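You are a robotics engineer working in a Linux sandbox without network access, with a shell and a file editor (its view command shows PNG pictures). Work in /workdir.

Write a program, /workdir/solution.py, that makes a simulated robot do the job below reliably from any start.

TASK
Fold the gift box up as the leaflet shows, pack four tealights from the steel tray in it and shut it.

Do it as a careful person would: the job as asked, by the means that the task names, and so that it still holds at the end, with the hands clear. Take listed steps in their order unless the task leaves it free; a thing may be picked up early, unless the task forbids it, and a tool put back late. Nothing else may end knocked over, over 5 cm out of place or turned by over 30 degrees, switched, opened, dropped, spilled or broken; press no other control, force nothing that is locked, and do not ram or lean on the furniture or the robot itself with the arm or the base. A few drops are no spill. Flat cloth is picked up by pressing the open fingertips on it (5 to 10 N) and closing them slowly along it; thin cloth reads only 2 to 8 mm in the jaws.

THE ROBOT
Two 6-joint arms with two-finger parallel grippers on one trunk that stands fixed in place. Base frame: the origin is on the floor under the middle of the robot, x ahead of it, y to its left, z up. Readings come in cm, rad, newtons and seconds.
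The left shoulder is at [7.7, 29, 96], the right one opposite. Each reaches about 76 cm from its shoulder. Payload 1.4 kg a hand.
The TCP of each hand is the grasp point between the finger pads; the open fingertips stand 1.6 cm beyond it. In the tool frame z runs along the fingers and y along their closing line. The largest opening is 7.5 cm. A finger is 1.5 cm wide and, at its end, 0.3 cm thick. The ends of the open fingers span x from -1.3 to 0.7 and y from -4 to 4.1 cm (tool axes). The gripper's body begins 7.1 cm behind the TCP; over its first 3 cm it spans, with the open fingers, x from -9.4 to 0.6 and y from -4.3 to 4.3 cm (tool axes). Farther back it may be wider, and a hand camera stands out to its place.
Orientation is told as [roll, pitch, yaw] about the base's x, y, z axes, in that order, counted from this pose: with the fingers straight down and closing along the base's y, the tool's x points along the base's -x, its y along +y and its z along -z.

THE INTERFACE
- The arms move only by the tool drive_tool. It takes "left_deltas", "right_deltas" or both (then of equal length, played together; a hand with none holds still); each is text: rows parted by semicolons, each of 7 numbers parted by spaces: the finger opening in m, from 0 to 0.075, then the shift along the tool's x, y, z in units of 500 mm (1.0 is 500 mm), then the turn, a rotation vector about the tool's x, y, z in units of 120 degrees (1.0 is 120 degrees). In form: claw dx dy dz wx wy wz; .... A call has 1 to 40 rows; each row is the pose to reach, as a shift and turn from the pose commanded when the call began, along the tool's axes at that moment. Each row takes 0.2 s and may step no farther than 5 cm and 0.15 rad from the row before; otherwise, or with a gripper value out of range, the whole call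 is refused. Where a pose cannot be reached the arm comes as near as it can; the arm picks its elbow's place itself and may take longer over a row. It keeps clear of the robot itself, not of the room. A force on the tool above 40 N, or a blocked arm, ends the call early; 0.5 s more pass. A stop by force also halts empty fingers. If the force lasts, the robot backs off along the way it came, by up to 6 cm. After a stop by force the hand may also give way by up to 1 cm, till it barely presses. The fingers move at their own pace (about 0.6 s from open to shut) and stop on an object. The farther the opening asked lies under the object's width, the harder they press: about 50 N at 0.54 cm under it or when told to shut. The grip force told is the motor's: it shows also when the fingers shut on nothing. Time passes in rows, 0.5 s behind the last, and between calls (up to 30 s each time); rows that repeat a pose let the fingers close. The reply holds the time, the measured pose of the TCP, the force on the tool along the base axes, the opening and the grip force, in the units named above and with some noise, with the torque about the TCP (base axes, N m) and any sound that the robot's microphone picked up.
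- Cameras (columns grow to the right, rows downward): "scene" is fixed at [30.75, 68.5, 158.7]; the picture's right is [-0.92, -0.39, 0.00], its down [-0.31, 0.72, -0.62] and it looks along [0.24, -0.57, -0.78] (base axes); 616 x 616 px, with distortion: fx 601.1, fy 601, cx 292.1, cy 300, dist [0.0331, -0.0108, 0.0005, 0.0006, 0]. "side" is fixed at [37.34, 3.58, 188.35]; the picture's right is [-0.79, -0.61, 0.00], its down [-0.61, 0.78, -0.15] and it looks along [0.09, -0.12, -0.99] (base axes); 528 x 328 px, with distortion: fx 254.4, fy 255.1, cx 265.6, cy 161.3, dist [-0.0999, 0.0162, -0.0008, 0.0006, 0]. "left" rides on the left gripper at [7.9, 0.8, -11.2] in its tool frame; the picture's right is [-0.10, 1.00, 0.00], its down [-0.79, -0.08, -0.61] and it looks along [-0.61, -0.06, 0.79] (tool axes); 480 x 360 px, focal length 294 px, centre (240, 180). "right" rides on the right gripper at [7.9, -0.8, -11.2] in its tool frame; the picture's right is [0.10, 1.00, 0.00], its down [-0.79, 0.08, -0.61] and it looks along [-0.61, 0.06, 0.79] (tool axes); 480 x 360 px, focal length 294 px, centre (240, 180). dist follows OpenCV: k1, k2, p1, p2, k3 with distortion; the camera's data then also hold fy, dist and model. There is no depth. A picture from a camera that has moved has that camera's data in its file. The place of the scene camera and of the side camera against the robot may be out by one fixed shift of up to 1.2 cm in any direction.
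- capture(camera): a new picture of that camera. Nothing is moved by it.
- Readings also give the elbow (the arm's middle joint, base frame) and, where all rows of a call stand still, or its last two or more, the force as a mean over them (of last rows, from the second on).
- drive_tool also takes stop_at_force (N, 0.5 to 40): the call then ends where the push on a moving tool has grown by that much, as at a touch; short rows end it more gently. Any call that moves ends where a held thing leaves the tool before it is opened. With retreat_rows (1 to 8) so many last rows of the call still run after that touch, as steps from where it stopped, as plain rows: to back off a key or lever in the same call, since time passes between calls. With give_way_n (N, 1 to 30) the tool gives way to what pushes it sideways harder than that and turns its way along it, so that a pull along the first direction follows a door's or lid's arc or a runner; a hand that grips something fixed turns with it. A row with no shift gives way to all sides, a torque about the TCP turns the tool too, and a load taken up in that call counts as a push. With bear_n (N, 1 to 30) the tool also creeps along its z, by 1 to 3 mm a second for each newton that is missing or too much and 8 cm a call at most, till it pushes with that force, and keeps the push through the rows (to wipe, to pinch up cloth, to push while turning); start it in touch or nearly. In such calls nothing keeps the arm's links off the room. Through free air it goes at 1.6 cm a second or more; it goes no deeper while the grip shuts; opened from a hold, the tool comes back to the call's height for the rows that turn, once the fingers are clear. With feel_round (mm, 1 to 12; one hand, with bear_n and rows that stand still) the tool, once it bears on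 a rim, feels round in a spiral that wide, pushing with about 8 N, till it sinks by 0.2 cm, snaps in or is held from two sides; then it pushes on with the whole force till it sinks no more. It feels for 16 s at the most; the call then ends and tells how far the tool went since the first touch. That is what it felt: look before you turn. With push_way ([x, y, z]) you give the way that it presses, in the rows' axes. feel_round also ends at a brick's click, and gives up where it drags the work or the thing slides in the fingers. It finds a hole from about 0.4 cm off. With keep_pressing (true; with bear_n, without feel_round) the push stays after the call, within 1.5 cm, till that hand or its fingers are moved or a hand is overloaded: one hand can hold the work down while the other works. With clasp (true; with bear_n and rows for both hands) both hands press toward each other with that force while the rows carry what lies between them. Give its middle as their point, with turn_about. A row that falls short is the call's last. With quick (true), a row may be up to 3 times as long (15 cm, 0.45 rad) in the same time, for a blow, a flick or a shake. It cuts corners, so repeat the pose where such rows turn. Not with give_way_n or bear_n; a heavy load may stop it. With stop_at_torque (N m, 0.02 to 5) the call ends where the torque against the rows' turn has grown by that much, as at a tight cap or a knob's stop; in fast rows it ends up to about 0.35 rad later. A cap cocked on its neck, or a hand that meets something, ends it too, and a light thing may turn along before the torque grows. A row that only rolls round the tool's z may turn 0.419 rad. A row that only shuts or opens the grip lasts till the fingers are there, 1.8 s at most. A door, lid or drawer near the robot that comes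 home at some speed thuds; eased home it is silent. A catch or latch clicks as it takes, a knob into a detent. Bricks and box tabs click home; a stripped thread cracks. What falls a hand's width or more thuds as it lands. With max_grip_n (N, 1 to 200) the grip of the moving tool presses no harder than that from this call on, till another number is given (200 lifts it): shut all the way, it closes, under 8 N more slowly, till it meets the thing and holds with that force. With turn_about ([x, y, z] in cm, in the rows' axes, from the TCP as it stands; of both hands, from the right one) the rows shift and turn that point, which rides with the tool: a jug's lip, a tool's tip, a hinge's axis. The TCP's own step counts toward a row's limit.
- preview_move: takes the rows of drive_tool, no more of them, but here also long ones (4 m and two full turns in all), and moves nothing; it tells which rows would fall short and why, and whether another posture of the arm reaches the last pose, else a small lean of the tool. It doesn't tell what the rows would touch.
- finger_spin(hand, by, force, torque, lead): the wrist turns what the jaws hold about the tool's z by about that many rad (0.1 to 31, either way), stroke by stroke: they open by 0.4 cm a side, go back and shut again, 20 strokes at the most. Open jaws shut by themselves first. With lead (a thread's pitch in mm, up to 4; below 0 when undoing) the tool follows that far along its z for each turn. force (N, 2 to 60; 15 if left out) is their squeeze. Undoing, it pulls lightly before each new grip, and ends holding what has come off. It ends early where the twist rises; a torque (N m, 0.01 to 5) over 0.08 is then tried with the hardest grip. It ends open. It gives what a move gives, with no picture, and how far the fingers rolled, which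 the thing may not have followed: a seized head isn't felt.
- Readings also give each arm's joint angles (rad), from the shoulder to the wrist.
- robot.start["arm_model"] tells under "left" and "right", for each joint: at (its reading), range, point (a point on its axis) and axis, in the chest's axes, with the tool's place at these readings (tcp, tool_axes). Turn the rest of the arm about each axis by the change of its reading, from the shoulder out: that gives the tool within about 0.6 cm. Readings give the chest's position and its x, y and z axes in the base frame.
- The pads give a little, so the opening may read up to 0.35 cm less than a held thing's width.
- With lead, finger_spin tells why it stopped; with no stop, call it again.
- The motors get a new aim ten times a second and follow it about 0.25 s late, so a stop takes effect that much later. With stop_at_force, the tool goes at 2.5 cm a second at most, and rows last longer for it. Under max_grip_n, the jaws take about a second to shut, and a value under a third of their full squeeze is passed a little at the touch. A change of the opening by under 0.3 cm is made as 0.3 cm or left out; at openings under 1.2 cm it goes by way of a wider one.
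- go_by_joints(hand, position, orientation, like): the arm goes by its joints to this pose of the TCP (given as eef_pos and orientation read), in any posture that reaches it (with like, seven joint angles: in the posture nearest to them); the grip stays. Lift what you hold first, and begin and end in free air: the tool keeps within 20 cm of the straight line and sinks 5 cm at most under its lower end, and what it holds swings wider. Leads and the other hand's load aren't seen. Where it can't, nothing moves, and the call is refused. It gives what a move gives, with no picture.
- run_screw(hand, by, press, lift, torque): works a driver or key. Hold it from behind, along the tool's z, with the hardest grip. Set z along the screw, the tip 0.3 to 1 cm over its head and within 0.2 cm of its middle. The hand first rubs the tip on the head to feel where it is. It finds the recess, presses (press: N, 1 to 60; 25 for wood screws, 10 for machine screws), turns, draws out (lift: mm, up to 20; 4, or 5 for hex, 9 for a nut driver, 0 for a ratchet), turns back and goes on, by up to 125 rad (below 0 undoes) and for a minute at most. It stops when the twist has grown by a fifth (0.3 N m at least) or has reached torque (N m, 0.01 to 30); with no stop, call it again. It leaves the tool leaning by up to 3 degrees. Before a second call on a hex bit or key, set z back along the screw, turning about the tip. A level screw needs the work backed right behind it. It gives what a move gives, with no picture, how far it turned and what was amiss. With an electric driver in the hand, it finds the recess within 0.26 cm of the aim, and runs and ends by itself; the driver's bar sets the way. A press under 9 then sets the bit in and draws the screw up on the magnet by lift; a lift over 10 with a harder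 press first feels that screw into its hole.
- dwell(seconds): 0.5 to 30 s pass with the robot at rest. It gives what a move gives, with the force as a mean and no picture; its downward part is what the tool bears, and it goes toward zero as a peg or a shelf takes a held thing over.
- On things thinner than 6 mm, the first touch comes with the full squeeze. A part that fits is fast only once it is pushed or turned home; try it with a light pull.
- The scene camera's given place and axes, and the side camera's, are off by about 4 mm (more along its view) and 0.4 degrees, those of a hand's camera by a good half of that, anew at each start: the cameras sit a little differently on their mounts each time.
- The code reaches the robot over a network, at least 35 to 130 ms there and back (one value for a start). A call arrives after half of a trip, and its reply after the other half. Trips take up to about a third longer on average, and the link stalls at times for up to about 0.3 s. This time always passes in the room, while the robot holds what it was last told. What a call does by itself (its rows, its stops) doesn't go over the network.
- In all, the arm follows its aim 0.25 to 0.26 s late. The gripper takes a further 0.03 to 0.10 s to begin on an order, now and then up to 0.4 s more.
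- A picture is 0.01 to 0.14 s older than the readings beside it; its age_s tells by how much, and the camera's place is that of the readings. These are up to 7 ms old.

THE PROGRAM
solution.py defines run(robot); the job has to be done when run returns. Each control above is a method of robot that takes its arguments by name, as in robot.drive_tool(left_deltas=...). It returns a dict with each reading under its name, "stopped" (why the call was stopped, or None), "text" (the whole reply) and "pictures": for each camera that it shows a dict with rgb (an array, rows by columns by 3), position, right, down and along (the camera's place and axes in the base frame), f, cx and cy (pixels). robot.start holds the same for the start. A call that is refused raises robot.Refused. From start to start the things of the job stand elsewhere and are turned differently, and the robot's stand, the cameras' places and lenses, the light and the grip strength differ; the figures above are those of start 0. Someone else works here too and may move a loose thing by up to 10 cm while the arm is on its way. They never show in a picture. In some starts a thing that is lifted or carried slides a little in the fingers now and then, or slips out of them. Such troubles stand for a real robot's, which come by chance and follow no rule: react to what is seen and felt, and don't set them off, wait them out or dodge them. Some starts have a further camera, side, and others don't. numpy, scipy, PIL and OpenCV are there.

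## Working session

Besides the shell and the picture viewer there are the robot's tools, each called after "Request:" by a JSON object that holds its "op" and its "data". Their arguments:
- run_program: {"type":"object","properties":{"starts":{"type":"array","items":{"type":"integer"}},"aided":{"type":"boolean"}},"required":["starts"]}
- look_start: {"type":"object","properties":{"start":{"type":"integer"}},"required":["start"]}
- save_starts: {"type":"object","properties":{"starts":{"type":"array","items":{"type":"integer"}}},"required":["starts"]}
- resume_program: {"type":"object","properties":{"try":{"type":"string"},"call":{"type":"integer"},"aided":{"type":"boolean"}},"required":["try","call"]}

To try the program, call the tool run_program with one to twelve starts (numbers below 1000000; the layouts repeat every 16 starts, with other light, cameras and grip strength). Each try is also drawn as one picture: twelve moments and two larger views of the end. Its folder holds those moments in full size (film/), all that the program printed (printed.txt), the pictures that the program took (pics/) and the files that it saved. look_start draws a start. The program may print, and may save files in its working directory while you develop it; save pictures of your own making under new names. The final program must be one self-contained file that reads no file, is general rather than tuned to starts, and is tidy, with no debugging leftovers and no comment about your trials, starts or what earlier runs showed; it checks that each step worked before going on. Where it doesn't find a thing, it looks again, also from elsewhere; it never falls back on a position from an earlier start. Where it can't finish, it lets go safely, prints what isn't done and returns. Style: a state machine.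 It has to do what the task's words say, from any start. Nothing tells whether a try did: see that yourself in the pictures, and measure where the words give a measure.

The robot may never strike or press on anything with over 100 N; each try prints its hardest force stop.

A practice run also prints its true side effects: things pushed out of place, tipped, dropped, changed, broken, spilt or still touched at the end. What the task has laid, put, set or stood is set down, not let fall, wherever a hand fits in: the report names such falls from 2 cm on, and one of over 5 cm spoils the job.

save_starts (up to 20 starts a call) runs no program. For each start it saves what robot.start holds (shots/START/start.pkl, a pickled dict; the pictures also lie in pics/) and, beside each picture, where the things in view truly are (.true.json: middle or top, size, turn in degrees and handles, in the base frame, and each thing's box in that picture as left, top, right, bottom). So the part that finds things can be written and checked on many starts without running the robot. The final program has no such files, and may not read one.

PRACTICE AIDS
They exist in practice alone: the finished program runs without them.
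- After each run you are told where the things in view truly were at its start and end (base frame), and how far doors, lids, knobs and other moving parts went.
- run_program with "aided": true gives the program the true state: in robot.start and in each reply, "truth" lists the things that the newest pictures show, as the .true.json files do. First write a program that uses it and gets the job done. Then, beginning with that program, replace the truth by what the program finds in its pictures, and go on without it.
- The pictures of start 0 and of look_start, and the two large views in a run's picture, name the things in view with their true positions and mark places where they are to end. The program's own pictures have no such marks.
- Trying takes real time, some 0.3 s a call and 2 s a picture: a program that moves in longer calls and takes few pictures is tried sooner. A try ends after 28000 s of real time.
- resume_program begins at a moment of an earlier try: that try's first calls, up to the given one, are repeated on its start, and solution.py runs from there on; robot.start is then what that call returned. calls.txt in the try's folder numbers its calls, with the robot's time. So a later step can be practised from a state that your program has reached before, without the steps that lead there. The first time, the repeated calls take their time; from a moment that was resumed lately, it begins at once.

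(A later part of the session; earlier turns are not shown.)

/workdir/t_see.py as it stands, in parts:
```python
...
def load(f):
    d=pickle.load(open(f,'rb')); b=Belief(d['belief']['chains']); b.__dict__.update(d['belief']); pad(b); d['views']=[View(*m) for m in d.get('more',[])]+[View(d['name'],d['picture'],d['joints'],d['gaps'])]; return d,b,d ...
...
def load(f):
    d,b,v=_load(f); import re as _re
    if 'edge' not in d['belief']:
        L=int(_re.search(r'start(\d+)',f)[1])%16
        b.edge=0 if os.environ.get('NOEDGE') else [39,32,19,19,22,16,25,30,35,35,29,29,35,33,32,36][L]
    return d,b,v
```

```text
start 66: the program ran to its end; ended at 941 s after 629 calls; force stops 0; side effects: none; picture: runs/120_start66/film.png
truly, at the start (base frame, cm): gift box middle [32.5, 18.7, 74.1], turned 6.0 degrees; tealight middle [30.2, -35.4, 75.4], turned 116.0 degrees; gift box inside top [32.5, 18.9, 74.3], turned 6.0 degrees; tealight middle [38.9, -37.6, 75.4], turned 76.0 degrees; tealight middle [40.9, -29.6, 75.4], turned 96.0 degrees; tealight middle [32.2, -27.4, 75.4], turned 136.0 degrees; steel tray middle [35.5, -32.5, 74.6], turned -104.0 degrees; gift box left front ear middle [23.3, 6.4, 74.1], turned to -0.0 degrees (shut 90.0, open 0.0); gift box inner wall middle [34.3, 2.3, 74.1], turned to 0.0 degrees (shut 90.0, open 0.0); gift box wall top middle [34.0, 5.0, 74.1], turned to -0.0 degrees (shut 90.0, open 0.0); gift box front wall middle [33.7, 7.7, 74.1], turned to -0.0 degrees (shut 90.0, open 0.0); gift box left side middle [22.0, 17.6, 74.1], turned to -0.0 degrees (shut 90.0, open 0.0); gift box right front ear middle [44.3, 8.7, 74.1], turned to -0.0 degrees (shut 90.0, open 0.0); gift box right side middle [43.0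, 19.9, 74.1], turned to 0.0 degrees (shut 90.0, open 0.0); gift box left back ear middle [20.8, 28.5, 74.1], turned to 0.0 degrees (shut 90.0, open 0.0); gift box back wall middle [31.3, 29.7, 74.1], turned to -0.0 degrees (shut 90.0, open 0.0)
truly, at the end (base frame, cm): gift box middle [38.1, -6.2, 74.1], turned 1.0 degrees; tealight middle [42.4, -8.4, 75.3], turned 149.0 degrees; gift box inside top [38.1, -6.0, 74.3], turned 1.0 degrees; tealight middle [35.8, -8.4, 75.3], turned -130.0 degrees; tealight middle [41.4, -2.4, 75.3], turned -117.0 degrees; tealight middle [35.5, -1.4, 75.3], turned -137.0 degrees; steel tray middle [35.8, -33.0, 74.6], turned -103.0 degrees; gift box wall top middle [38.3, -14.5, 79.0], turned to 81.6 degrees (shut 90.0, open 0.0); gift box left front ear middle [33.0, -14.6, 76.6], turned to 89.6 degrees (shut 90.0, open 0.0); gift box front wall middle [38.3, -14.9, 76.6], turned to 89.6 degrees (shut 90.0, open 0.0); gift box inner wall middle [38.3, -14.2, 76.7], turned to 98.8 degrees (shut 90.0, open 0.0); gift box lid flap middle [38.3, -13.8, 76.3], turned to 84.4 degrees (shut 90.0, open 0.0); gift box left side middle [29.9, -6.4, 76.6], turned to 89.6 degrees (shut 90.0, open 0.0); gift box left lid wing middle [30.6, -5.9, 76.8], turned to 95.8 degrees (shut 90.0, open 0.0); gift box lid middle [38.1, -5.5, 78.6], turned to 93.9 degrees (shut 90.0, open 0.0); leaflet middle [38.0, -69.4, 125.3], turned -180.0 degrees
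truly, parts that move: gift box left front ear turns from 90 (shut) to 0 (open) degrees: -0 at the start, -63.8 to 151.2 on the way, 89.6 at the end; gift box inner wall turns from 90 (shut) to 0 (open) degrees: 0 at the start, 0 to 111 on the way, 98.8 at the end; gift box wall top turns from 90 (shut) to 0 (open) degrees: -0 at the start, -0 to 98.4 on the way, 81.6 at the end; gift box front wall turns from 90 (shut) to 0 (open) degrees: -0 at the start, -0 to 90.7 on the way, 89.6 at the end; gift box left side turns from 90 (shut) to 0 (open) degrees: -0 at the start, -0 to 156.5 on the way, 89.6 at the end; gift box right front ear turns from 90 (shut) to 0 (open) degrees: -0 at the start, -55.8 to 161.2 on the way, 89.6 at the end; gift box right side turns from 90 (shut) to 0 (open) degrees: 0 at the start, 0 to 153.7 on the way, 91.4 at the end; gift box left back ear turns from 90 (shut) to 0 (open) degrees: 0 at the start, -63.7 to 153.8 on the way, 91.1 at the end

start 67: the program ran to its end; ended at 930 s after 656 calls; force stops 1, the hardest at 40 N; side effects: gift tray was pushed out of place; picture: runs/120_start67/film.png
truly, at the start (base frame, cm): gift box middle [32.5, 29.7, 74.1], turned 166.0 degrees; tealight middle [37.1, -18.6, 75.4], turned 175.0 degrees; gift box inside top [32.5, 29.6, 74.3], turned 166.0 degrees; tealight middle [33.2, -26.7, 75.4], turned -145.0 degrees; tealight middle [40.6, -30.2, 75.4], turned -165.0 degrees; tealight middle [44.5, -22.1, 75.4], turned 155.0 degrees; gift box left lid wing middle [36.5, 6.1, 74.1], turned to 0.0 degrees (shut 90.0, open 0.0); gift box lid middle [27.3, 8.7, 74.1], turned to -0.0 degrees (shut 90.0, open 0.0); steel tray middle [38.8, -24.4, 74.6], turned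 -25.0 degrees; gift box back wall middle [29.9, 19.0, 74.1], turned to -0.0 degrees (shut 90.0, open 0.0); gift box left back ear middle [40.1, 16.5, 74.1], turned to 0.0 degrees (shut 90.0, open 0.0); gift box lid flap middle [24.9, -1.0, 74.1], turned to 0.0 degrees (shut 90.0, open 0.0); gift box right lid wing middle [18.0, 10.7, 74.1], turned to 0.0 degrees (shut 90.0, open 0.0); gift box right back ear middle [19.6, 21.6, 74.1], turned to 0.0 degrees (shut 90.0, open 0.0); gift box left side middle [42.8, 27.2, 74.1], turned to -0.0 degrees (shut 90.0, open 0.0); gift box right side middle [22.3, 32.3, 74.1], turned to -0.0 degrees (shut 90.0, open 0.0)
truly, at the end (base frame, cm): gift box middle [37.6, 6.8, 74.1], turned -180.0 degrees; tealight middle [41.1, 9.5, 75.3], turned -61.0 degrees; gift box inside top [37.6, 6.6, 74.3], turned -180.0 degrees; tealight middle [34.7, 9.7, 75.3], turned 20.0 degrees; tealight middle [41.4, 3.5, 75.3], turned -128.0 degrees; tealight middle [34.7, 3.4, 75.3], turned -2.0 degrees; steel tray middle [39.0, -40.2, 74.6], turned 0.0 degrees; gift box lid flap middle [37.8, -24.0, 75.8], turned to 56.8 degrees (shut 90.0, open 0.0); gift box right lid wing middle [30.3, -15.2, 76.0], turned to 96.8 degrees (shut 90.0, open 0.0); gift box lid middle [37.8, -14.8, 74.1], turned to 0.0 degrees (shut 90.0, open 0.0); gift box wall top middle [37.5, 15.2, 79.0], turned to 80.1 degrees (shut 90.0, open 0.0); gift box left lid wing middle [45.2, -15.1, 76.0], turned to 97.5 degrees (shut 90.0, open 0.0); gift box front wall middle [37.5, 15.5, 76.6], turned to 89.5 degrees (shut 90.0, open 0.0); gift box inner wall middle [37.5, 14.8, 76.7], turned to 98.9 degrees (shut 90.0, open 0.0); gift box right back ear middle [32.1, -1.8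, 76.6], turned to 85.6 degrees (shut 90.0, open 0.0); gift box back wall middle [37.7, -4.3, 74.1], turned to -0.0 degrees (shut 90.0, open 0.0)
truly, parts that move: gift box left lid wing turns from 90 (shut) to 0 (open) degrees: 0 at the start, 0 to 166.8 on the way, 97.5 at the end; gift box lid turns from 90 (shut) to 0 (open) degrees: -0 at the start, -0.8 to 0.1 on the way, 0 at the end; gift box back wall turns from 90 (shut) to 0 (open) degrees: -0 at the start, -0.7 to 3.6 on the way, -0 at the end; gift box left back ear turns from 90 (shut) to 0 (open) degrees: 0 at the start, -63.2 to 166.9 on the way, 83.6 at the end; gift box lid flap turns from 90 (shut) to 0 (open) degrees: 0 at the start, 0 to 108.3 on the way, 56.8 at the end; gift box right lid wing turns from 90 (shut) to 0 (open) degrees: 0 at the start, 0 to 166 on the way, 96.8 at the end; gift box right back ear turns from 90 (shut) to 0 (open) degrees: 0 at the start, -38.8 to 144.6 on the way, 85.6 at the end; gift box left side turns from 90 (shut) to 0 (open) degrees: -0 at the start, -0 to 156.2 on the way, 91.4 at the end
Trouble in raise lid: the box is not where it was
Trouble in raise lid: the box is not where it was
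Trouble in raise lid: the box is not where it was
Trouble in raise lid: the box is not where it was
Trouble in raise lid: the box is not where it was
Trouble in raise lid: the box is not where it was
Trouble in raise lid: the box is not where it was
Trouble in raise lid: the box is not where it was
Trouble in raise lid: the box is not where it was
Not done: raise lid and what follows (the box is not where it was).

start 68: the program ran to its end; ended at 1160 s after 828 calls; force stops 0; side effects: none; picture: runs/120_start68/film.png
truly, at the start (base frame, cm): gift box middle [36.0, 14.0, 74.1], turned -172.0 degrees; tealight middle [29.7, -34.6, 75.4], turned 81.0 degrees; gift box inside top [36.0, 13.8, 74.3], turned -172.0 degrees; tealight middle [41.8, -36.0, 75.4], turned 61.0 degrees; tealight middle [35.9, -29.2, 75.4], turned 101.0 degrees; tealight middle [35.6, -41.4, 75.4], turned 41.0 degrees; gift box right back ear middle [27.1, 1.6, 74.1], turned to 0.0 degrees (shut 90.0, open 0.0); steel tray middle [35.7, -35.3, 74.6], turned -139.0 degrees; gift box right lid wing middle [29.5, -9.1, 74.1], turned to 0.0 degrees (shut 90.0, open 0.0); gift box back wall middle [37.5, 3.0, 74.1], turned to -0.0 degrees (shut 90.0, open 0.0); gift box right side middle [25.5, 12.5, 74.1], turned to 0.0 degrees (shut 90.0, open 0.0); gift box lid middle [39.0, -7.5, 74.1], turned to 0.0 degrees (shut 90.0, open 0.0); gift box lid flap middle [40.4, -17.5, 74.1], turned to 0.0 degrees (shut 90.0, open 0.0); gift box left back ear middle [47.9, 4.5, 74.1], turned to 0.0 degrees (shut 90.0, open 0.0); gift box left lid wing middle [48.5, -6.5, 74.1], turned to 0.0 degrees (shut 90.0, open 0.0); gift box right front ear middle [24.0, 23.6, 74.1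], turned to -0.0 degrees (shut 90.0, open 0.0)
truly, at the end (base frame, cm): gift box middle [38.4, 4.4, 74.1], turned 178.0 degrees; tealight middle [43.1, 7.8, 75.3], turned 135.0 degrees; gift box inside top [38.3, 4.2, 74.3], turned 178.0 degrees; tealight middle [36.6, 8.9, 75.3], turned 140.0 degrees; tealight middle [42.2, 1.6, 75.3], turned 111.0 degrees; tealight middle [35.4, 1.5, 75.3], turned 158.0 degrees; steel tray middle [36.8, -35.7, 74.6], turned -141.0 degrees; gift box wall top middle [38.6, 12.7, 79.0], turned to 82.8 degrees (shut 90.0, open 0.0); gift box front wall middle [38.6, 13.1, 76.6], turned to 89.5 degrees (shut 90.0, open 0.0); gift box inner wall middle [38.6, 12.4, 76.7], turned to 97.6 degrees (shut 90.0, open 0.0); gift box lid flap middle [38.6, 12.0, 76.5], turned to 83.7 degrees (shut 90.0, open 0.0); gift box right back ear middle [32.6, -3.8, 76.6], turned to 89.4 degrees (shut 90.0, open 0.0); gift box back wall middle [38.1, -4.4, 76.6], turned to 87.5 degrees (shut 90.0, open 0.0); cloth middle [57.6, 60.2, 76.6], its own corners [[57.3, 60.3, 74.1], [53.3, 69.5, 75.0], [52.5, 55.2, 75.5], [52.1, 49.9, 74.1]], 20% lying open; gift box left back ear middle [43.5, -4.1, 76.5], turned to 89.5 degrees (shut 90.0, open 0.0); leaflet middle [33.0, -74.4, 125.3], turned -180.0 degrees
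truly, parts that move: gift box right back ear turns from 90 (shut) to 0 (open) degrees: 0 at the start, -27.9 to 145.5 on the way, 89.4 at the end; gift box right lid wing turns from 90 (shut) to 0 (open) degrees: 0 at the start, 0 to 163.3 on the way, 93.9 at the end; gift box back wall turns from 90 (shut) to 0 (open) degrees: -0 at the start, -0.9 to 90.5 on the way, 87.5 at the end; gift box right side turns from 90 (shut) to 0 (open) degrees: 0 at the start, 0 to 148.2 on the way, 89.6 at the end; gift box lid turns from 90 (shut) to 0 (open) degrees: 0 at the start, -1.3 to 94.4 on the way, 94.4 at the end; gift box lid flap turns from 90 (shut) to 0 (open) degrees: 0 at the start, 0 to 108.5 on the way, 83.7 at the end; gift box left back ear turns from 90 (shut) to 0 (open) degrees: 0 at the start, -70.8 to 171.9 on the way, 89.5 at the end; gift box left lid wing turns from 90 (shut) to 0 (open) degrees: 0 at the start, 0 to 165.9 on the way, 95.1 at the end
Trouble in raise lid: the box is not where it was
Trouble in shut lid: the box is not where it was
Trouble in shut lid: the box is not where it was
Trouble in shut lid: the box is not where it was
Trouble in shut lid: the box is not where it was
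Trouble in shut lid: the box is not where it was
Trouble in shut lid: the box is not where it was

start 69: the program ran to its end; ended at 992 s after 644 calls; force stops 0; side effects: gift tray was pushed out of place; gift lamp was dropped, not set down; tealight was let fall 7 cm into its place; picture: runs/120_start69/film.png
truly, at the start (base frame, cm): gift box middle [29.9, 38.0, 74.1], turned -162.0 degrees; tealight middle [34.6, -19.3, 75.4], turned 21.0 degrees; gift box inside top [29.9, 37.9, 74.3], turned -162.0 degrees; tealight middle [42.3, -16.4, 75.4], turned 41.0 degrees; tealight middle [39.1, -8.0, 75.4], turned 81.0 degrees; tealight middle [31.4, -10.9, 75.4], turned 61.0 degrees; gift box back wall middle [33.4, 27.5, 74.1], turned to -0.0 degrees (shut 90.0, open 0.0); gift box right back ear middle [23.4, 24.2, 74.1], turned to 0.0 degrees (shut 90.0, open 0.0); gift box lid middle [36.7, 17.5, 74.1], turned to 0.0 degrees (shut 90.0, open 0.0); gift box right side middle [19.8, 34.7, 74.1], turned to 0.0 degrees (shut 90.0, open 0.0); gift box right lid wing middle [27.8, 14.2, 74.1], turned to 0.0 degrees (shut 90.0, open 0.0); steel tray middle [36.9, -13.6, 74.6], turned -159.0 degrees; gift box left back ear middle [43.4, 30.9, 74.1], turned to 0.0 degrees (shut 90.0, open 0.0); gift box left lid wing middle [45.9, 20.2, 74.1], turned to 0.0 degrees (shut 90.0, open 0.0); gift box left side middle [39.9, 41.4, 74.1], turned to 0.0 degrees (shut 90.0, open 0.0); gift box lid flap middle [39.9, 7.9, 74.1], turned to 0.0 degrees (shut 90.0, open 0.0)
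truly, at the end (base frame, cm): gift box middle [37.1, 7.7, 74.1], turned 179.0 degrees; tealight middle [40.4, 10.5, 75.3], turned 134.0 degrees; gift box inside top [37.1, 7.5, 74.3], turned 179.0 degrees; tealight middle [34.8, 11.4, 75.3], turned 142.0 degrees; tealight middle [40.5, 4.3, 75.3], turned 114.0 degrees; tealight middle [40.5, -37.2, 75.4], turned -35.0 degrees; leaflet middle [33.0, -54.4, 125.3], turned -180.0 degrees; steel tray middle [39.6, -40.5, 74.6], turned -179.0 degrees; gift box lid flap middle [36.9, -23.1, 75.8], turned to 56.9 degrees (shut 90.0, open 0.0); gift box right lid wing middle [29.4, -14.2, 76.0], turned to 95.4 degrees (shut 90.0, open 0.0); gift box wall top middle [37.2, 16.1, 79.0], turned to 81.7 degrees (shut 90.0, open 0.0); gift box lid middle [36.9, -13.9, 74.2], turned to -0.0 degrees (shut 90.0, open 0.0); gift box right front ear middle [31.9, 16.1, 76.6], turned to 89.9 degrees (shut 90.0, open 0.0); gift box left lid wing middle [44.4, -14.3, 76.0], turned to 96.4 degrees (shut 90.0, open 0.0); gift box front wall middle [37.2, 16.4, 76.6], turned to 89.5 degrees (shut 90.0, open 0.0); gift box inner wall middle [37.2, 15.7, 76.7], turned to 97.4 degrees (shut 90.0, open 0.0)
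truly, parts that move: gift box back wall turns from 90 (shut) to 0 (open) degrees: -0 at the start, -0.4 to 1.1 on the way, 0 at the end; gift box right back ear turns from 90 (shut) to 0 (open) degrees: 0 at the start, -32.7 to 146 on the way, 86.2 at the end; gift box lid turns from 90 (shut) to 0 (open) degrees: 0 at the start, -0.4 to 1 on the way, -0 at the end; gift box right side turns from 90 (shut) to 0 (open) degrees: 0 at the start, 0 to 149.4 on the way, 88.6 at the end; gift box right lid wing turns from 90 (shut) to 0 (open) degrees: 0 at the start, 0 to 163.4 on the way, 95.4 at the end; gift box left back ear turns from 90 (shut) to 0 (open) degrees: 0 at the start, -36.5 to 158.3 on the way, 86.8 at the end; gift box left lid wing turns from 90 (shut) to 0 (open) degrees: 0 at the start, 0 to 164.9 on the way, 96.4 at the end; gift box left side turns from 90 (shut) to 0 (open) degrees: 0 at the start, 0 to 150.4 on the way, 89.8 at the end
Trouble in pack tealight: stopped in row 13 (right hand): the held thing left the tool; the commanded pose is now the measured one
Trouble in pick tealight: the tealight is not where it was
Trouble in pick tealight: the tealight is not where it was
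Trouble in pick tealight: the tealight is not where it was
Trouble in pick tealight: the tealight is not where it was
Trouble in pick tealight: the tealight is not where it was
Trouble in pick tealight: the tealight is not where it was
Trouble in pick tealight: the tealight is not where it was
Trouble in pick tealight: the tealight is not where it was
Trouble in pick tealight: the tealight is not where it was
Not done: pick tealight and what follows (the tealight is not where it was).

start 70: the program ran to its end; ended at 1000 s after 644 calls; force stops 0; side effects: none; picture: runs/120_start70/film.png
truly, at the start (base frame, cm): gift box middle [38.6, 37.2, 74.1], turned -178.0 degrees; tealight middle [51.3, -12.1, 75.4], turned -28.0 degrees; gift box inside top [38.6, 37.0, 74.3], turned -178.0 degrees; tealight middle [42.3, -12.4, 75.4], turned -68.0 degrees; tealight middle [51.0, -3.9, 75.4], turned -48.0 degrees; tealight middle [42.0, -4.2, 75.4], turned -88.0 degrees; gift box back wall middle [38.9, 26.1, 74.1], turned to -0.0 degrees (shut 90.0, open 0.0); gift box right side middle [28.1, 36.9, 74.1], turned to 0.0 degrees (shut 90.0, open 0.0); gift box right back ear middle [28.4, 25.9, 74.1], turned to 0.0 degrees (shut 90.0, open 0.0); gift box left side middle [49.2, 37.5, 74.1], turned to 0.0 degrees (shut 90.0, open 0.0); gift box front wall middle [38.3, 48.3, 74.1], turned to -0.0 degrees (shut 90.0, open 0.0); gift box left back ear middle [49.5, 26.5, 74.1], turned to 0.0 degrees (shut 90.0, open 0.0); gift box lid flap middle [39.5, 5.5, 74.1], turned to 0.0 degrees (shut 90.0, open 0.0); gift box right front ear middle [27.8, 48.2, 74.1], turned to -0.0 degrees (shut 90.0, open 0.0); gift box wall top middle [38.2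, 51.0, 74.1], turned to -0.0 degrees (shut 90.0, open 0.0); gift box lid middle [39.2, 15.6, 74.1], turned to 0.0 degrees (shut 90.0, open 0.0)
truly, at the end (base frame, cm): gift box middle [37.9, 13.5, 74.1], turned -180.0 degrees; tealight middle [41.1, 16.5, 75.3], turned -31.0 degrees; gift box inside top [37.9, 13.3, 74.3], turned -180.0 degrees; tealight middle [34.9, 16.6, 75.3], turned 57.0 degrees; tealight middle [41.4, 10.7, 75.3], turned 3.0 degrees; tealight middle [35.1, 10.1, 75.3], turned 87.0 degrees; gift box wall top middle [37.8, 21.9, 79.0], turned to 80.2 degrees (shut 90.0, open 0.0); leaflet middle [43.0, -54.4, 125.3], turned -180.0 degrees; gift box right front ear middle [32.6, 21.8, 76.6], turned to 89.6 degrees (shut 90.0, open 0.0); gift box front wall middle [37.8, 22.2, 76.6], turned to 89.5 degrees (shut 90.0, open 0.0); gift box inner wall middle [37.8, 21.5, 76.7], turned to 98.9 degrees (shut 90.0, open 0.0); gift box lid flap middle [37.8, 21.0, 76.3], turned to 85.0 degrees (shut 90.0, open 0.0); gift box left front ear middle [43.0, 21.9, 76.5], turned to 89.6 degrees (shut 90.0, open 0.0); gift box right side middle [29.7, 13.5, 76.6], turned to 89.6 degrees (shut 90.0, open 0.0); gift box lid middle [37.9, 12.8, 78.6], turned to 94.7 degrees (shut 90.0, open 0.0); gift box right lid wing middle [30.3, 13.0, 76.8], turned to 93.8 degrees (shut 90.0, open 0.0)
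truly, parts that move: gift box back wall turns from 90 (shut) to 0 (open) degrees: -0 at the start, -0.5 to 90.5 on the way, 87.6 at the end; gift box right side turns from 90 (shut) to 0 (open) degrees: 0 at the start, 0 to 149.7 on the way, 89.6 at the end; gift box right back ear turns from 90 (shut) to 0 (open) degrees: 0 at the start, -33.8 to 149.2 on the way, 89.4 at the end; gift box left side turns from 90 (shut) to 0 (open) degrees: 0 at the start, 0 to 157.6 on the way, 91.5 at the end; gift box front wall turns from 90 (shut) to 0 (open) degrees: -0 at the start, -0 to 90.7 on the way, 89.5 at the end; gift box left back ear turns from 90 (shut) to 0 (open) degrees: 0 at the start, -68 to 156.1 on the way, 89.5 at the end; gift box lid flap turns from 90 (shut) to 0 (open) degrees: 0 at the start, 0 to 110.5 on the way, 85 at the end; gift box right front ear turns from 90 (shut) to 0 (open) degrees: -0 at the start, -33.2 to 152.2 on the way, 89.6 at the end

start 71: the program ran to its end; ended at 969 s after 636 calls; force stops 0; side effects: none; picture: runs/120_start71/film.png
truly, at the start (base frame, cm): gift box middle [43.5, 22.7, 74.1], turned 177.0 degrees; tealight middle [51.2, -23.4, 75.4], turned 113.0 degrees; gift box inside top [43.5, 22.5, 74.3], turned 177.0 degrees; tealight middle [58.4, -28.9, 75.4], turned 73.0 degrees; tealight middle [53.4, -35.4, 75.4], turned 53.0 degrees; tealight middle [46.2, -29.9, 75.4], turned 93.0 degrees; gift box right lid wing middle [33.0, 1.2, 74.1], turned to 0.0 degrees (shut 90.0, open 0.0); gift box right back ear middle [32.5, 12.1, 74.1], turned to 0.0 degrees (shut 90.0, open 0.0); gift box lid middle [42.6, 1.1, 74.1], turned to 0.0 degrees (shut 90.0, open 0.0); gift box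 back wall middle [43.0, 11.6, 74.1], turned to -0.0 degrees (shut 90.0, open 0.0); gift box right side middle [33.0, 23.1, 74.1], turned to 0.0 degrees (shut 90.0, open 0.0); gift box lid flap middle [42.1, -9.0, 74.1], turned to 0.0 degrees (shut 90.0, open 0.0); gift box left lid wing middle [52.1, 0.3, 74.1], turned to 0.0 degrees (shut 90.0, open 0.0); gift box left back ear middle [53.6, 11.2, 74.1], turned to 0.0 degrees (shut 90.0, open 0.0); gift box right front ear middle [33.5, 34.4, 74.1], turned to -0.0 degrees (shut 90.0, open 0.0); leaflet middle [48.0, -69.4, 125.3], turned -180.0 degrees
truly, at the end (base frame, cm): gift box middle [39.3, 10.5, 74.1], turned 180.0 degrees; tealight middle [42.0, 12.7, 75.3], turned -150.0 degrees; gift box inside top [39.3, 10.4, 74.3], turned 180.0 degrees; tealight middle [35.8, 6.8, 75.3], turned 165.0 degrees; gift box wall top middle [39.4, 18.9, 79.0], turned to 82.7 degrees (shut 90.0, open 0.0); gift box front wall middle [39.4, 19.2, 76.6], turned to 89.5 degrees (shut 90.0, open 0.0); gift box inner wall middle [39.4, 18.6, 76.7], turned to 97.8 degrees (shut 90.0, open 0.0); gift box lid flap middle [39.4, 18.1, 76.5], turned to 83.8 degrees (shut 90.0, open 0.0); steel tray middle [53.8, -29.0, 74.6], turned -126.0 degrees; gift box left front ear middle [44.5, 18.8, 76.5], turned to 89.6 degrees (shut 90.0, open 0.0); gift box right side middle [31.1, 10.6, 76.6], turned to 89.6 degrees (shut 90.0, open 0.0); gift box right lid wing middle [31.8, 10.1, 76.8], turned to 96.2 degrees (shut 90.0, open 0.0); gift box lid middle [39.3, 9.8, 78.7], turned to 94.4 degrees (shut 90.0, open 0.0); leaflet middle [48.0, -69.4, 125.3], turned -180.0 degrees; gift box left lid wing middle [46.8, 10.0, 76.8], turned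 to 95.3 degrees (shut 90.0, open 0.0); gift box left side middle [47.4, 10.5, 76.6], turned to 91.4 degrees (shut 90.0, open 0.0)
truly, parts that move: gift box right lid wing turns from 90 (shut) to 0 (open) degrees: 0 at the start, 0 to 166.5 on the way, 96.2 at the end; gift box right back ear turns from 90 (shut) to 0 (open) degrees: 0 at the start, -72.8 to 154 on the way, 89.9 at the end; gift box lid turns from 90 (shut) to 0 (open) degrees: 0 at the start, -4.2 to 94.4 on the way, 94.4 at the end; gift box back wall turns from 90 (shut) to 0 (open) degrees: -0 at the start, -1 to 90.5 on the way, 87.5 at the end; gift box right side turns from 90 (shut) to 0 (open) degrees: 0 at the start, 0 to 159.2 on the way, 89.6 at the end; gift box lid flap turns from 90 (shut) to 0 (open) degrees: 0 at the start, 0 to 108.7 on the way, 83.8 at the end; gift box left lid wing turns from 90 (shut) to 0 (open) degrees: 0 at the start, 0 to 163.6 on the way, 95.3 at the end; gift box left back ear turns from 90 (shut) to 0 (open) degrees: 0 at the start, -56.9 to 165.6 on the way, 89.5 at the end

start 72: the program ran to its end; ended at 1063 s after 674 calls; force stops 0; side effects: none; picture: runs/120_start72/film.png
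truly, at the start (base frame, cm): gift box middle [49.7, 36.2, 74.1], turned -156.0 degrees; tealight middle [48.1, -16.2, 75.4], turned 110.0 degrees; gift box inside top [49.8, 36.0, 74.3], turned -156.0 degrees; tealight middle [42.8, -22.4, 75.4], turned 90.0 degrees; tealight middle [49.7, -28.2, 75.4], turned 50.0 degrees; tealight middle [55.0, -22.0, 75.4], turned 70.0 degrees; steel tray middle [48.9, -22.2, 74.6], turned -130.0 degrees; gift box right back ear middle [44.5, 21.8, 74.1], turned to 0.0 degrees (shut 90.0, open 0.0); gift box right lid wing middle [49.7, 12.2, 74.1], turned to 0.0 degrees (shut 90.0, open 0.0); gift box right side middle [40.0, 31.9, 74.1], turned to -0.0 degrees (shut 90.0, open 0.0); gift box lid middle [58.4, 16.3, 74.1], turned to 0.0 degrees (shut 90.0, open 0.0); gift box back wall middle [54.1, 26.0, 74.1], turned to -0.0 degrees (shut 90.0, open 0.0); gift box lid flap middle [62.4, 7.1, 74.1], turned to 0.0 degrees (shut 90.0, open 0.0); gift box right front ear middle [35.6, 42.2, 74.1], turned to -0.0 degrees (shut 90.0, open 0.0)
truly, at the end (base frame, cm): gift box middle [41.2, 9.1, 74.1], turned 177.0 degrees; tealight middle [44.4, 11.4, 75.3], turned -164.0 degrees; gift box inside top [41.2, 8.9, 74.3], turned 177.0 degrees; tealight middle [38.6, 12.0, 75.3], turned -112.0 degrees; tealight middle [44.5, 5.6, 75.3], turned 157.0 degrees; tealight middle [38.0, 5.6, 75.3], turned -150.0 degrees; gift box wall top middle [41.7, 17.4, 79.0], turned to 80.6 degrees (shut 90.0, open 0.0); gift box right front ear middle [36.4, 17.6, 76.6], turned to 89.6 degrees (shut 90.0, open 0.0); steel tray middle [50.1, -22.4, 74.6], turned -131.0 degrees; gift box front wall middle [41.7, 17.7, 76.6], turned to 89.5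 degrees (shut 90.0, open 0.0); gift box inner wall middle [41.6, 17.0, 76.7], turned to 98.5 degrees (shut 90.0, open 0.0); gift box lid flap middle [41.6, 16.6, 76.3], turned to 84.9 degrees (shut 90.0, open 0.0); gift box left front ear middle [46.9, 17.1, 76.5], turned to 89.6 degrees (shut 90.0, open 0.0); leaflet middle [53.0, -59.4, 125.3], turned -180.0 degrees; gift box right side middle [33.1, 9.5, 76.6], turned to 89.7 degrees (shut 90.0, open 0.0); gift box right lid wing middle [33.6, 9.0, 76.7], turned to 92.9 degrees (shut 90.0, open 0.0)
truly, parts that move: gift box right back ear turns from 90 (shut) to 0 (open) degrees: 0 at the start, -27.4 to 142.6 on the way, 89.4 at the end; gift box right lid wing turns from 90 (shut) to 0 (open) degrees: 0 at the start, 0 to 161.2 on the way, 92.9 at the end; gift box right side turns from 90 (shut) to 0 (open) degrees: -0 at the start, -0 to 147.6 on the way, 89.7 at the end; gift box lid turns from 90 (shut) to 0 (open) degrees: 0 at the start, -2.7 to 94.8 on the way, 94.8 at the end; gift box back wall turns from 90 (shut) to 0 (open) degrees: -0 at the start, -0.7 to 90.5 on the way, 87.5 at the end; gift box lid flap turns from 90 (shut) to 0 (open) degrees: 0 at the start, 0 to 107.5 on the way, 84.9 at the end; gift box right front ear turns from 90 (shut) to 0 (open) degrees: -0 at the start, -27 to 150.6 on the way, 89.6 at the end; gift box front wall turns from 90 (shut) to 0 (open) degrees: -0 at the start, -0 to 90.7 on the way, 89.5 at the end

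start 73: the program ran to its end; ended at 1019 s after 654 calls; force stops 1, the hardest at 44 N; side effects: none; picture: runs/120_start73/film.png
truly, at the start (base frame, cm): gift box middle [48.7, 22.9, 74.1], turned 172.0 degrees; tealight middle [51.0, -31.9, 75.4], turned 115.0 degrees; gift box inside top [48.6, 22.7, 74.3], turned 172.0 degrees; tealight middle [61.8, -26.3, 75.4], turned 95.0 degrees; tealight middle [59.7, -34.2, 75.4], turned 75.0 degrees; tealight middle [53.1, -24.0, 75.4], turned 135.0 degrees; gift box right back ear middle [36.6, 13.5, 74.1], turned to 0.0 degrees (shut 90.0, open 0.0); gift box right lid wing middle [36.0, 2.5, 74.1], turned to 0.0 degrees (shut 90.0, open 0.0); gift box back wall middle [47.1, 11.9, 74.1], turned to -0.0 degrees (shut 90.0, open 0.0); gift box right side middle [38.2, 24.4, 74.1], turned to 0.0 degrees (shut 90.0, open 0.0); gift box lid middle [45.5, 1.5, 74.1], turned to -0.0 degrees (shut 90.0, open 0.0); gift box lid flap middle [44.1, -8.5, 74.1], turned to 0.0 degrees (shut 90.0, open 0.0); gift box left lid wing middle [54.9, -0.2, 74.1], turned to 0.0 degrees (shut 90.0, open 0.0); gift box left back ear middle [57.5, 10.4, 74.1], turned to 0.0 degrees (shut 90.0, open 0.0); gift box right front ear middle [39.8, 35.5, 74.1], turned to -0.0 degrees (shut 90.0, open 0.0); gift box left side middle [59.1, 21.3, 74.1], turned to 0.0 degrees (shut 90.0, open 0.0)
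truly, at the end (base frame, cm): gift box middle [41.5, 9.5, 74.1], turned 179.0 degrees; tealight middle [44.6, 12.4, 75.3], turned -158.0 degrees; gift box inside top [41.5, 9.3, 74.3], turned 179.0 degrees; tealight middle [38.5, 12.4, 75.3], turned -110.0 degrees; tealight middle [44.5, 6.0, 75.3], turned 158.0 degrees; tealight middle [38.4, 6.2, 75.3], turned -139.0 degrees; gift box wall top middle [41.6, 17.8, 79.0], turned to 82.9 degrees (shut 90.0, open 0.0); gift box front wall middle [41.6, 18.1, 76.6], turned to 89.5 degrees (shut 90.0, open 0.0); gift box inner wall middle [41.6, 17.5, 76.7], turned to 97.6 degrees (shut 90.0, open 0.0); gift box lid flap middle [41.6, 17.0, 76.3], turned to 83.3 degrees (shut 90.0, open 0.0); gift box left front ear middle [46.8, 17.7, 76.5], turned to 89.6 degrees (shut 90.0, open 0.0); steel tray middle [57.8, -28.7, 74.6], turned -102.0 degrees; gift box right side middle [33.3, 9.6, 76.6], turned to 89.6 degrees (shut 90.0, open 0.0); gift box right lid wing middle [33.8, 9.1, 76.7], turned to 91.5 degrees (shut 90.0, open 0.0); gift box lid middle [41.5, 8.7, 78.6], turned to 94.8 degrees (shut 90.0, open 0.0); gift box right back ear middle [35.9, 1.2, 76.6], turned to 89.6 degrees (shut 90.0, open 0.0)
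truly, parts that move: gift box right back ear turns from 90 (shut) to 0 (open) degrees: 0 at the start, -33.2 to 153.6 on the way, 89.6 at the end; gift box right lid wing turns from 90 (shut) to 0 (open) degrees: 0 at the start, 0 to 158.2 on the way, 91.5 at the end; gift box back wall turns from 90 (shut) to 0 (open) degrees: -0 at the start, -0.9 to 90.6 on the way, 87.5 at the end; gift box right side turns from 90 (shut) to 0 (open) degrees: 0 at the start, 0 to 149.5 on the way, 89.6 at the end; gift box lid turns from 90 (shut) to 0 (open) degrees: -0 at the start, -7.5 to 94.8 on the way, 94.8 at the end; gift box lid flap turns from 90 (shut) to 0 (open) degrees: 0 at the start, 0 to 107 on the way, 83.3 at the end; gift box left lid wing turns from 90 (shut) to 0 (open) degrees: 0 at the start, 0 to 164.5 on the way, 95.9 at the end; gift box left back ear turns from 90 (shut) to 0 (open) degrees: 0 at the start, -66.3 to 162.6 on the way, 89.5 at the end

start 74: the program ran to its end; ended at 976 s after 658 calls; force stops 1, the hardest at 40 N; side effects: none; picture: runs/120_start74/film.png
truly, at the start (base frame, cm): gift box middle [42.3, 22.8, 74.1], turned -168.0 degrees; tealight middle [46.5, -35.2, 75.4], turned 78.0 degrees; gift box inside top [42.3, 22.6, 74.3], turned -168.0 degrees; tealight middle [37.7, -33.4, 75.4], turned 118.0 degrees; tealight middle [48.2, -27.2, 75.4], turned 98.0 degrees; tealight middle [39.4, -25.4, 75.4], turned 138.0 degrees; gift box right back ear middle [34.3, 9.8, 74.1], turned to 0.0 degrees (shut 90.0, open 0.0); gift box right lid wing middle [37.6, -0.7, 74.1], turned to 0.0 degrees (shut 90.0, open 0.0); gift box back wall middle [44.7, 12.0, 74.1], turned to -0.0 degrees (shut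 90.0, open 0.0); gift box right side middle [32.0, 20.6, 74.1], turned to -0.0 degrees (shut 90.0, open 0.0); gift box lid middle [46.9, 1.7, 74.1], turned to 0.0 degrees (shut 90.0, open 0.0); gift box lid flap middle [49.0, -8.2, 74.1], turned to 0.0 degrees (shut 90.0, open 0.0); gift box left back ear middle [55.0, 14.3, 74.1], turned to 0.0 degrees (shut 90.0, open 0.0); gift box left lid wing middle [56.3, 3.4, 74.1], turned to 0.0 degrees (shut 90.0, open 0.0); gift box right front ear middle [29.6, 31.6, 74.1], turned to -0.0 degrees (shut 90.0, open 0.0); gift box left side middle [52.6, 25.1, 74.1], turned to 0.0 degrees (shut 90.0, open 0.0)
truly, at the end (base frame, cm): gift box middle [38.0, 9.8, 74.1], turned -178.0 degrees; tealight middle [41.3, 13.1, 75.3], turned -132.0 degrees; gift box inside top [38.0, 9.7, 74.3], turned -178.0 degrees; tealight middle [35.4, 13.1, 75.3], turned -90.0 degrees; tealight middle [41.5, 6.7, 75.3], turned 162.0 degrees; steel tray middle [43.8, -29.6, 74.6], turned -102.0 degrees; gift box wall top middle [37.7, 18.2, 79.0], turned to 80.2 degrees (shut 90.0, open 0.0); gift box right front ear middle [32.5, 18.0, 76.6], turned to 89.6 degrees (shut 90.0, open 0.0); gift box front wall middle [37.7, 18.5, 76.6], turned to 89.5 degrees (shut 90.0, open 0.0); gift box inner wall middle [37.7, 17.8, 76.7], turned to 98.8 degrees (shut 90.0, open 0.0); gift box lid flap middle [37.7, 17.3, 76.3], turned to 85.0 degrees (shut 90.0, open 0.0); gift box left front ear middle [42.9, 18.3, 76.5], turned to 89.6 degrees (shut 90.0, open 0.0); gift box right side middle [29.8, 9.5, 76.6], turned to 89.7 degrees (shut 90.0, open 0.0); gift box lid middle [38.0, 9.1, 78.6], turned to 94.8 degrees (shut 90.0, open 0.0); gift box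 right lid wing middle [30.5, 9.1, 76.8], turned to 94.8 degrees (shut 90.0, open 0.0); gift box left side middle [46.1, 10.1, 76.6], turned to 91.6 degrees (shut 90.0, open 0.0)
truly, parts that move: gift box right back ear turns from 90 (shut) to 0 (open) degrees: 0 at the start, -27.4 to 149.2 on the way, 89.4 at the end; gift box right lid wing turns from 90 (shut) to 0 (open) degrees: 0 at the start, 0 to 163.3 on the way, 94.8 at the end; gift box back wall turns from 90 (shut) to 0 (open) degrees: -0 at the start, -0.7 to 90.5 on the way, 87.5 at the end; gift box right side turns from 90 (shut) to 0 (open) degrees: -0 at the start, -0 to 147.6 on the way, 89.7 at the end; gift box lid turns from 90 (shut) to 0 (open) degrees: 0 at the start, -3.9 to 94.8 on the way, 94.8 at the end; gift box lid flap turns from 90 (shut) to 0 (open) degrees: 0 at the start, 0 to 110.9 on the way, 85 at the end; gift box left back ear turns from 90 (shut) to 0 (open) degrees: 0 at the start, -66.5 to 165.6 on the way, 89.5 at the end; gift box left lid wing turns from 90 (shut) to 0 (open) degrees: 0 at the start, 0 to 165.5 on the way, 96.3 at the end
Trouble in pack tealight: stopped in row 7 (right hand): the held thing left the tool; the commanded pose is now the measured one
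```

```bash
cd /workdir; ls runs/120_start62; grep -n -i "force\|stop" runs/120_start62/calls.txt | cut -c1-200 | head -8; sed -n 100,101p runs/120_start62/calls.txt | cut -c1-250; ls runs/120_start62/film | tr '\n' ' '; python -c "
import json,glob; d=json.load(open(sorted(glob.glob('runs/120_start62/pics/*.json'))[20])); print(list(d))"
```

```text
calls.txt
film
film.png
pics
printed.txt
solution.py
100 152.9 s capture
101 154.3 s drive_tool
00_0s.png 01_33s.png 02_71s.png 03_112s.png 04_167s.png 05_243s.png 06_339s.png 07_467s.png 08_611s.png 09_662s.png 10_764s.png 11_854s.png ['position', 'right', 'down', 'along', 'f', 'cx', 'cy', 'age_s']
```

```bash
cd /workdir && for s in 62 67 68 69; do echo "$s: $(ls runs/120_start$s/pics | grep png | tail -64 | sed 's/.png//; s/_\(..\).*/\1/' | tr '\n' ' ' | cut -c1-400)"; done; python - <<'E'
import cv2,numpy as np,glob
def last(s,names,k):
    return [p for p in sorted(glob.glob('runs/120_start%d/pics/*.png'%s)) if any(n in p for n in names)][k]
f=sorted(glob.glob('runs/120_start62/film/*'))
def fit(p):
    im=cv2.imread(p); s=min(360/im.shape[1],300/im.shape[0]); im=cv2.resize(im,None,fx=s,fy=s); o=np.zeros((300,360,3),np.uint8); o[:im.shape[0],:im.shape[1]]=im; cv2.putText(o,p.split('start')[1][:-4],(2,14),0,.45,(0,255,255)); return o
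rows=[[f[7],f[8],f[9],last(62,['left','right'],-1)],
      [last(67,['left','right'],k) for k in (-4,-3,-2,-1)]]
cv2.imwrite('v/a.png',np.vstack([np.hstack([fit(p) for p in r]) for r in rows]))
E
```

```text
62: 341le 343le 347le 385le 387le 400le 402le 409sc 410si 411le 412ri 416ri 424ri 427ri 442le 444le 450sc 451si 452le 453ri 457ri 471le 473le 480sc 481si 482le 483ri 487ri 502le 504le 510sc 511si 512le 513ri 517ri 531le 533le 539sc 540si 541le 542ri 546ri 559le 561le 567sc 568si 569le 570ri 574ri 588le 590le 596sc 597si 598le 599ri 603ri 617le 619le 625sc 626si 627le 628ri 632ri 638le 
67: 520ri 522ri 526ri 529ri 531ri 534ri 540ri 549ri 552ri 554ri 556ri 561ri 570ri 573ri 575ri 577ri 581ri 589ri 592ri 594ri 596ri 602ri 611ri 615le 619sc 620si 621le 622ri 626le 630sc 631si 632le 633ri 637le 641sc 642si 643le 644ri 648le 652sc 653si 654le 655ri 659le 664sc 665si 666le 667ri 671le 676sc 677si 678le 679ri 683le 687sc 688si 689le 690ri 694le 698sc 699si 700le 701ri 705le 
68: 620ri 622ri 626ri 635ri 638ri 640ri 642ri 648ri 656ri 660le 667ri 682ri 688le 693ri 698ri 705sc 706si 707le 708ri 712le 720le 725ri 732sc 733si 734le 735ri 739le 744ri 751sc 752si 753le 754ri 758le 763ri 770sc 771si 772le 773ri 777le 782ri 789sc 790si 791le 792ri 796le 801ri 808sc 809si 810le 811ri 815le 820ri 827sc 828si 829le 830ri 834le 839ri 848le 858le 862ri 865ri 877ri 881ri 
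69: 468ri 472ri 475ri 478ri 480ri 488ri 490ri 501ri 503ri 507ri 510ri 512ri 514ri 520ri 529ri 532ri 534ri 536ri 542ri 551ri 554ri 556ri 558ri 564ri 572ri 575ri 577ri 579ri 589ri 592ri 594ri 596ri 601ri 605ri 607ri 609ri 614ri 617ri 619ri 621ri 626ri 629ri 631ri 633ri 638ri 641ri 643ri 645ri 651ri 654ri 656ri 658ri 663ri 666ri 668ri 670ri 675ri 678ri 680ri 682ri 687ri 690ri 692ri 694ri 
```

View /workdir/v/a.png

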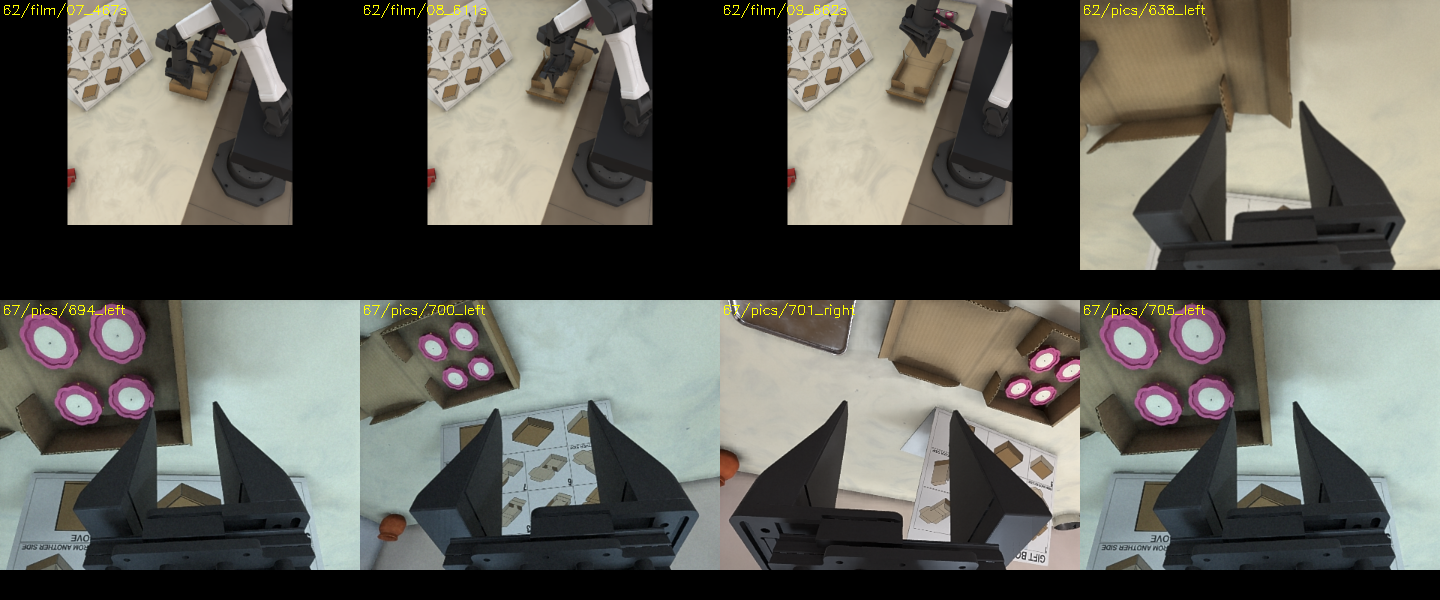

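```bash
cd /workdir && ls runs/120_start62/pics | grep png | sed 's/.png//; s/_\(..\).*/\1/' | tr '\n' ' ' | cut -c200-520; python - <<'E'
import cv2,numpy as np,glob
def fit(s,n):
    p=glob.glob('runs/120_start%d/pics/%03d_*.png'%(s,n))[0]
    im=cv2.imread(p); k=min(360/im.shape[1],270/im.shape[0]); im=cv2.resize(im,None,fx=k,fy=k,interpolation=cv2.INTER_AREA); o=np.zeros((270,360,3),np.uint8); o[:im.shape[0],:im.shape[1]]=im; cv2.putText(o,'%d %d'%(s,n),(2,14),0,.5,(0,255,255)); return o
rows=[[(62,341),(62,347),(62,385),(62,402)],[(68,698),(68,725),(69,692),(69,694)]]
cv2.imwrite('v/a.png',np.vstack([np.hstack([fit(*p) for p in r]) for r in rows]))
E
```

```text
66le 168le 170le 178le 180le 185ri 191le 205le 208le 212le 226le 228le 237le 239le 250le 252le 257le 271le 273le 277le 297le 299le 302le 341le 343le 347le 385le 387le 400le 402le 409sc 410si 411le 412ri 416ri 424ri 427ri 442le 444le 450sc 451si 452le 453ri 457ri 471le 473le 480sc 481si 482le 483ri 487ri 502le 504le 510s
```

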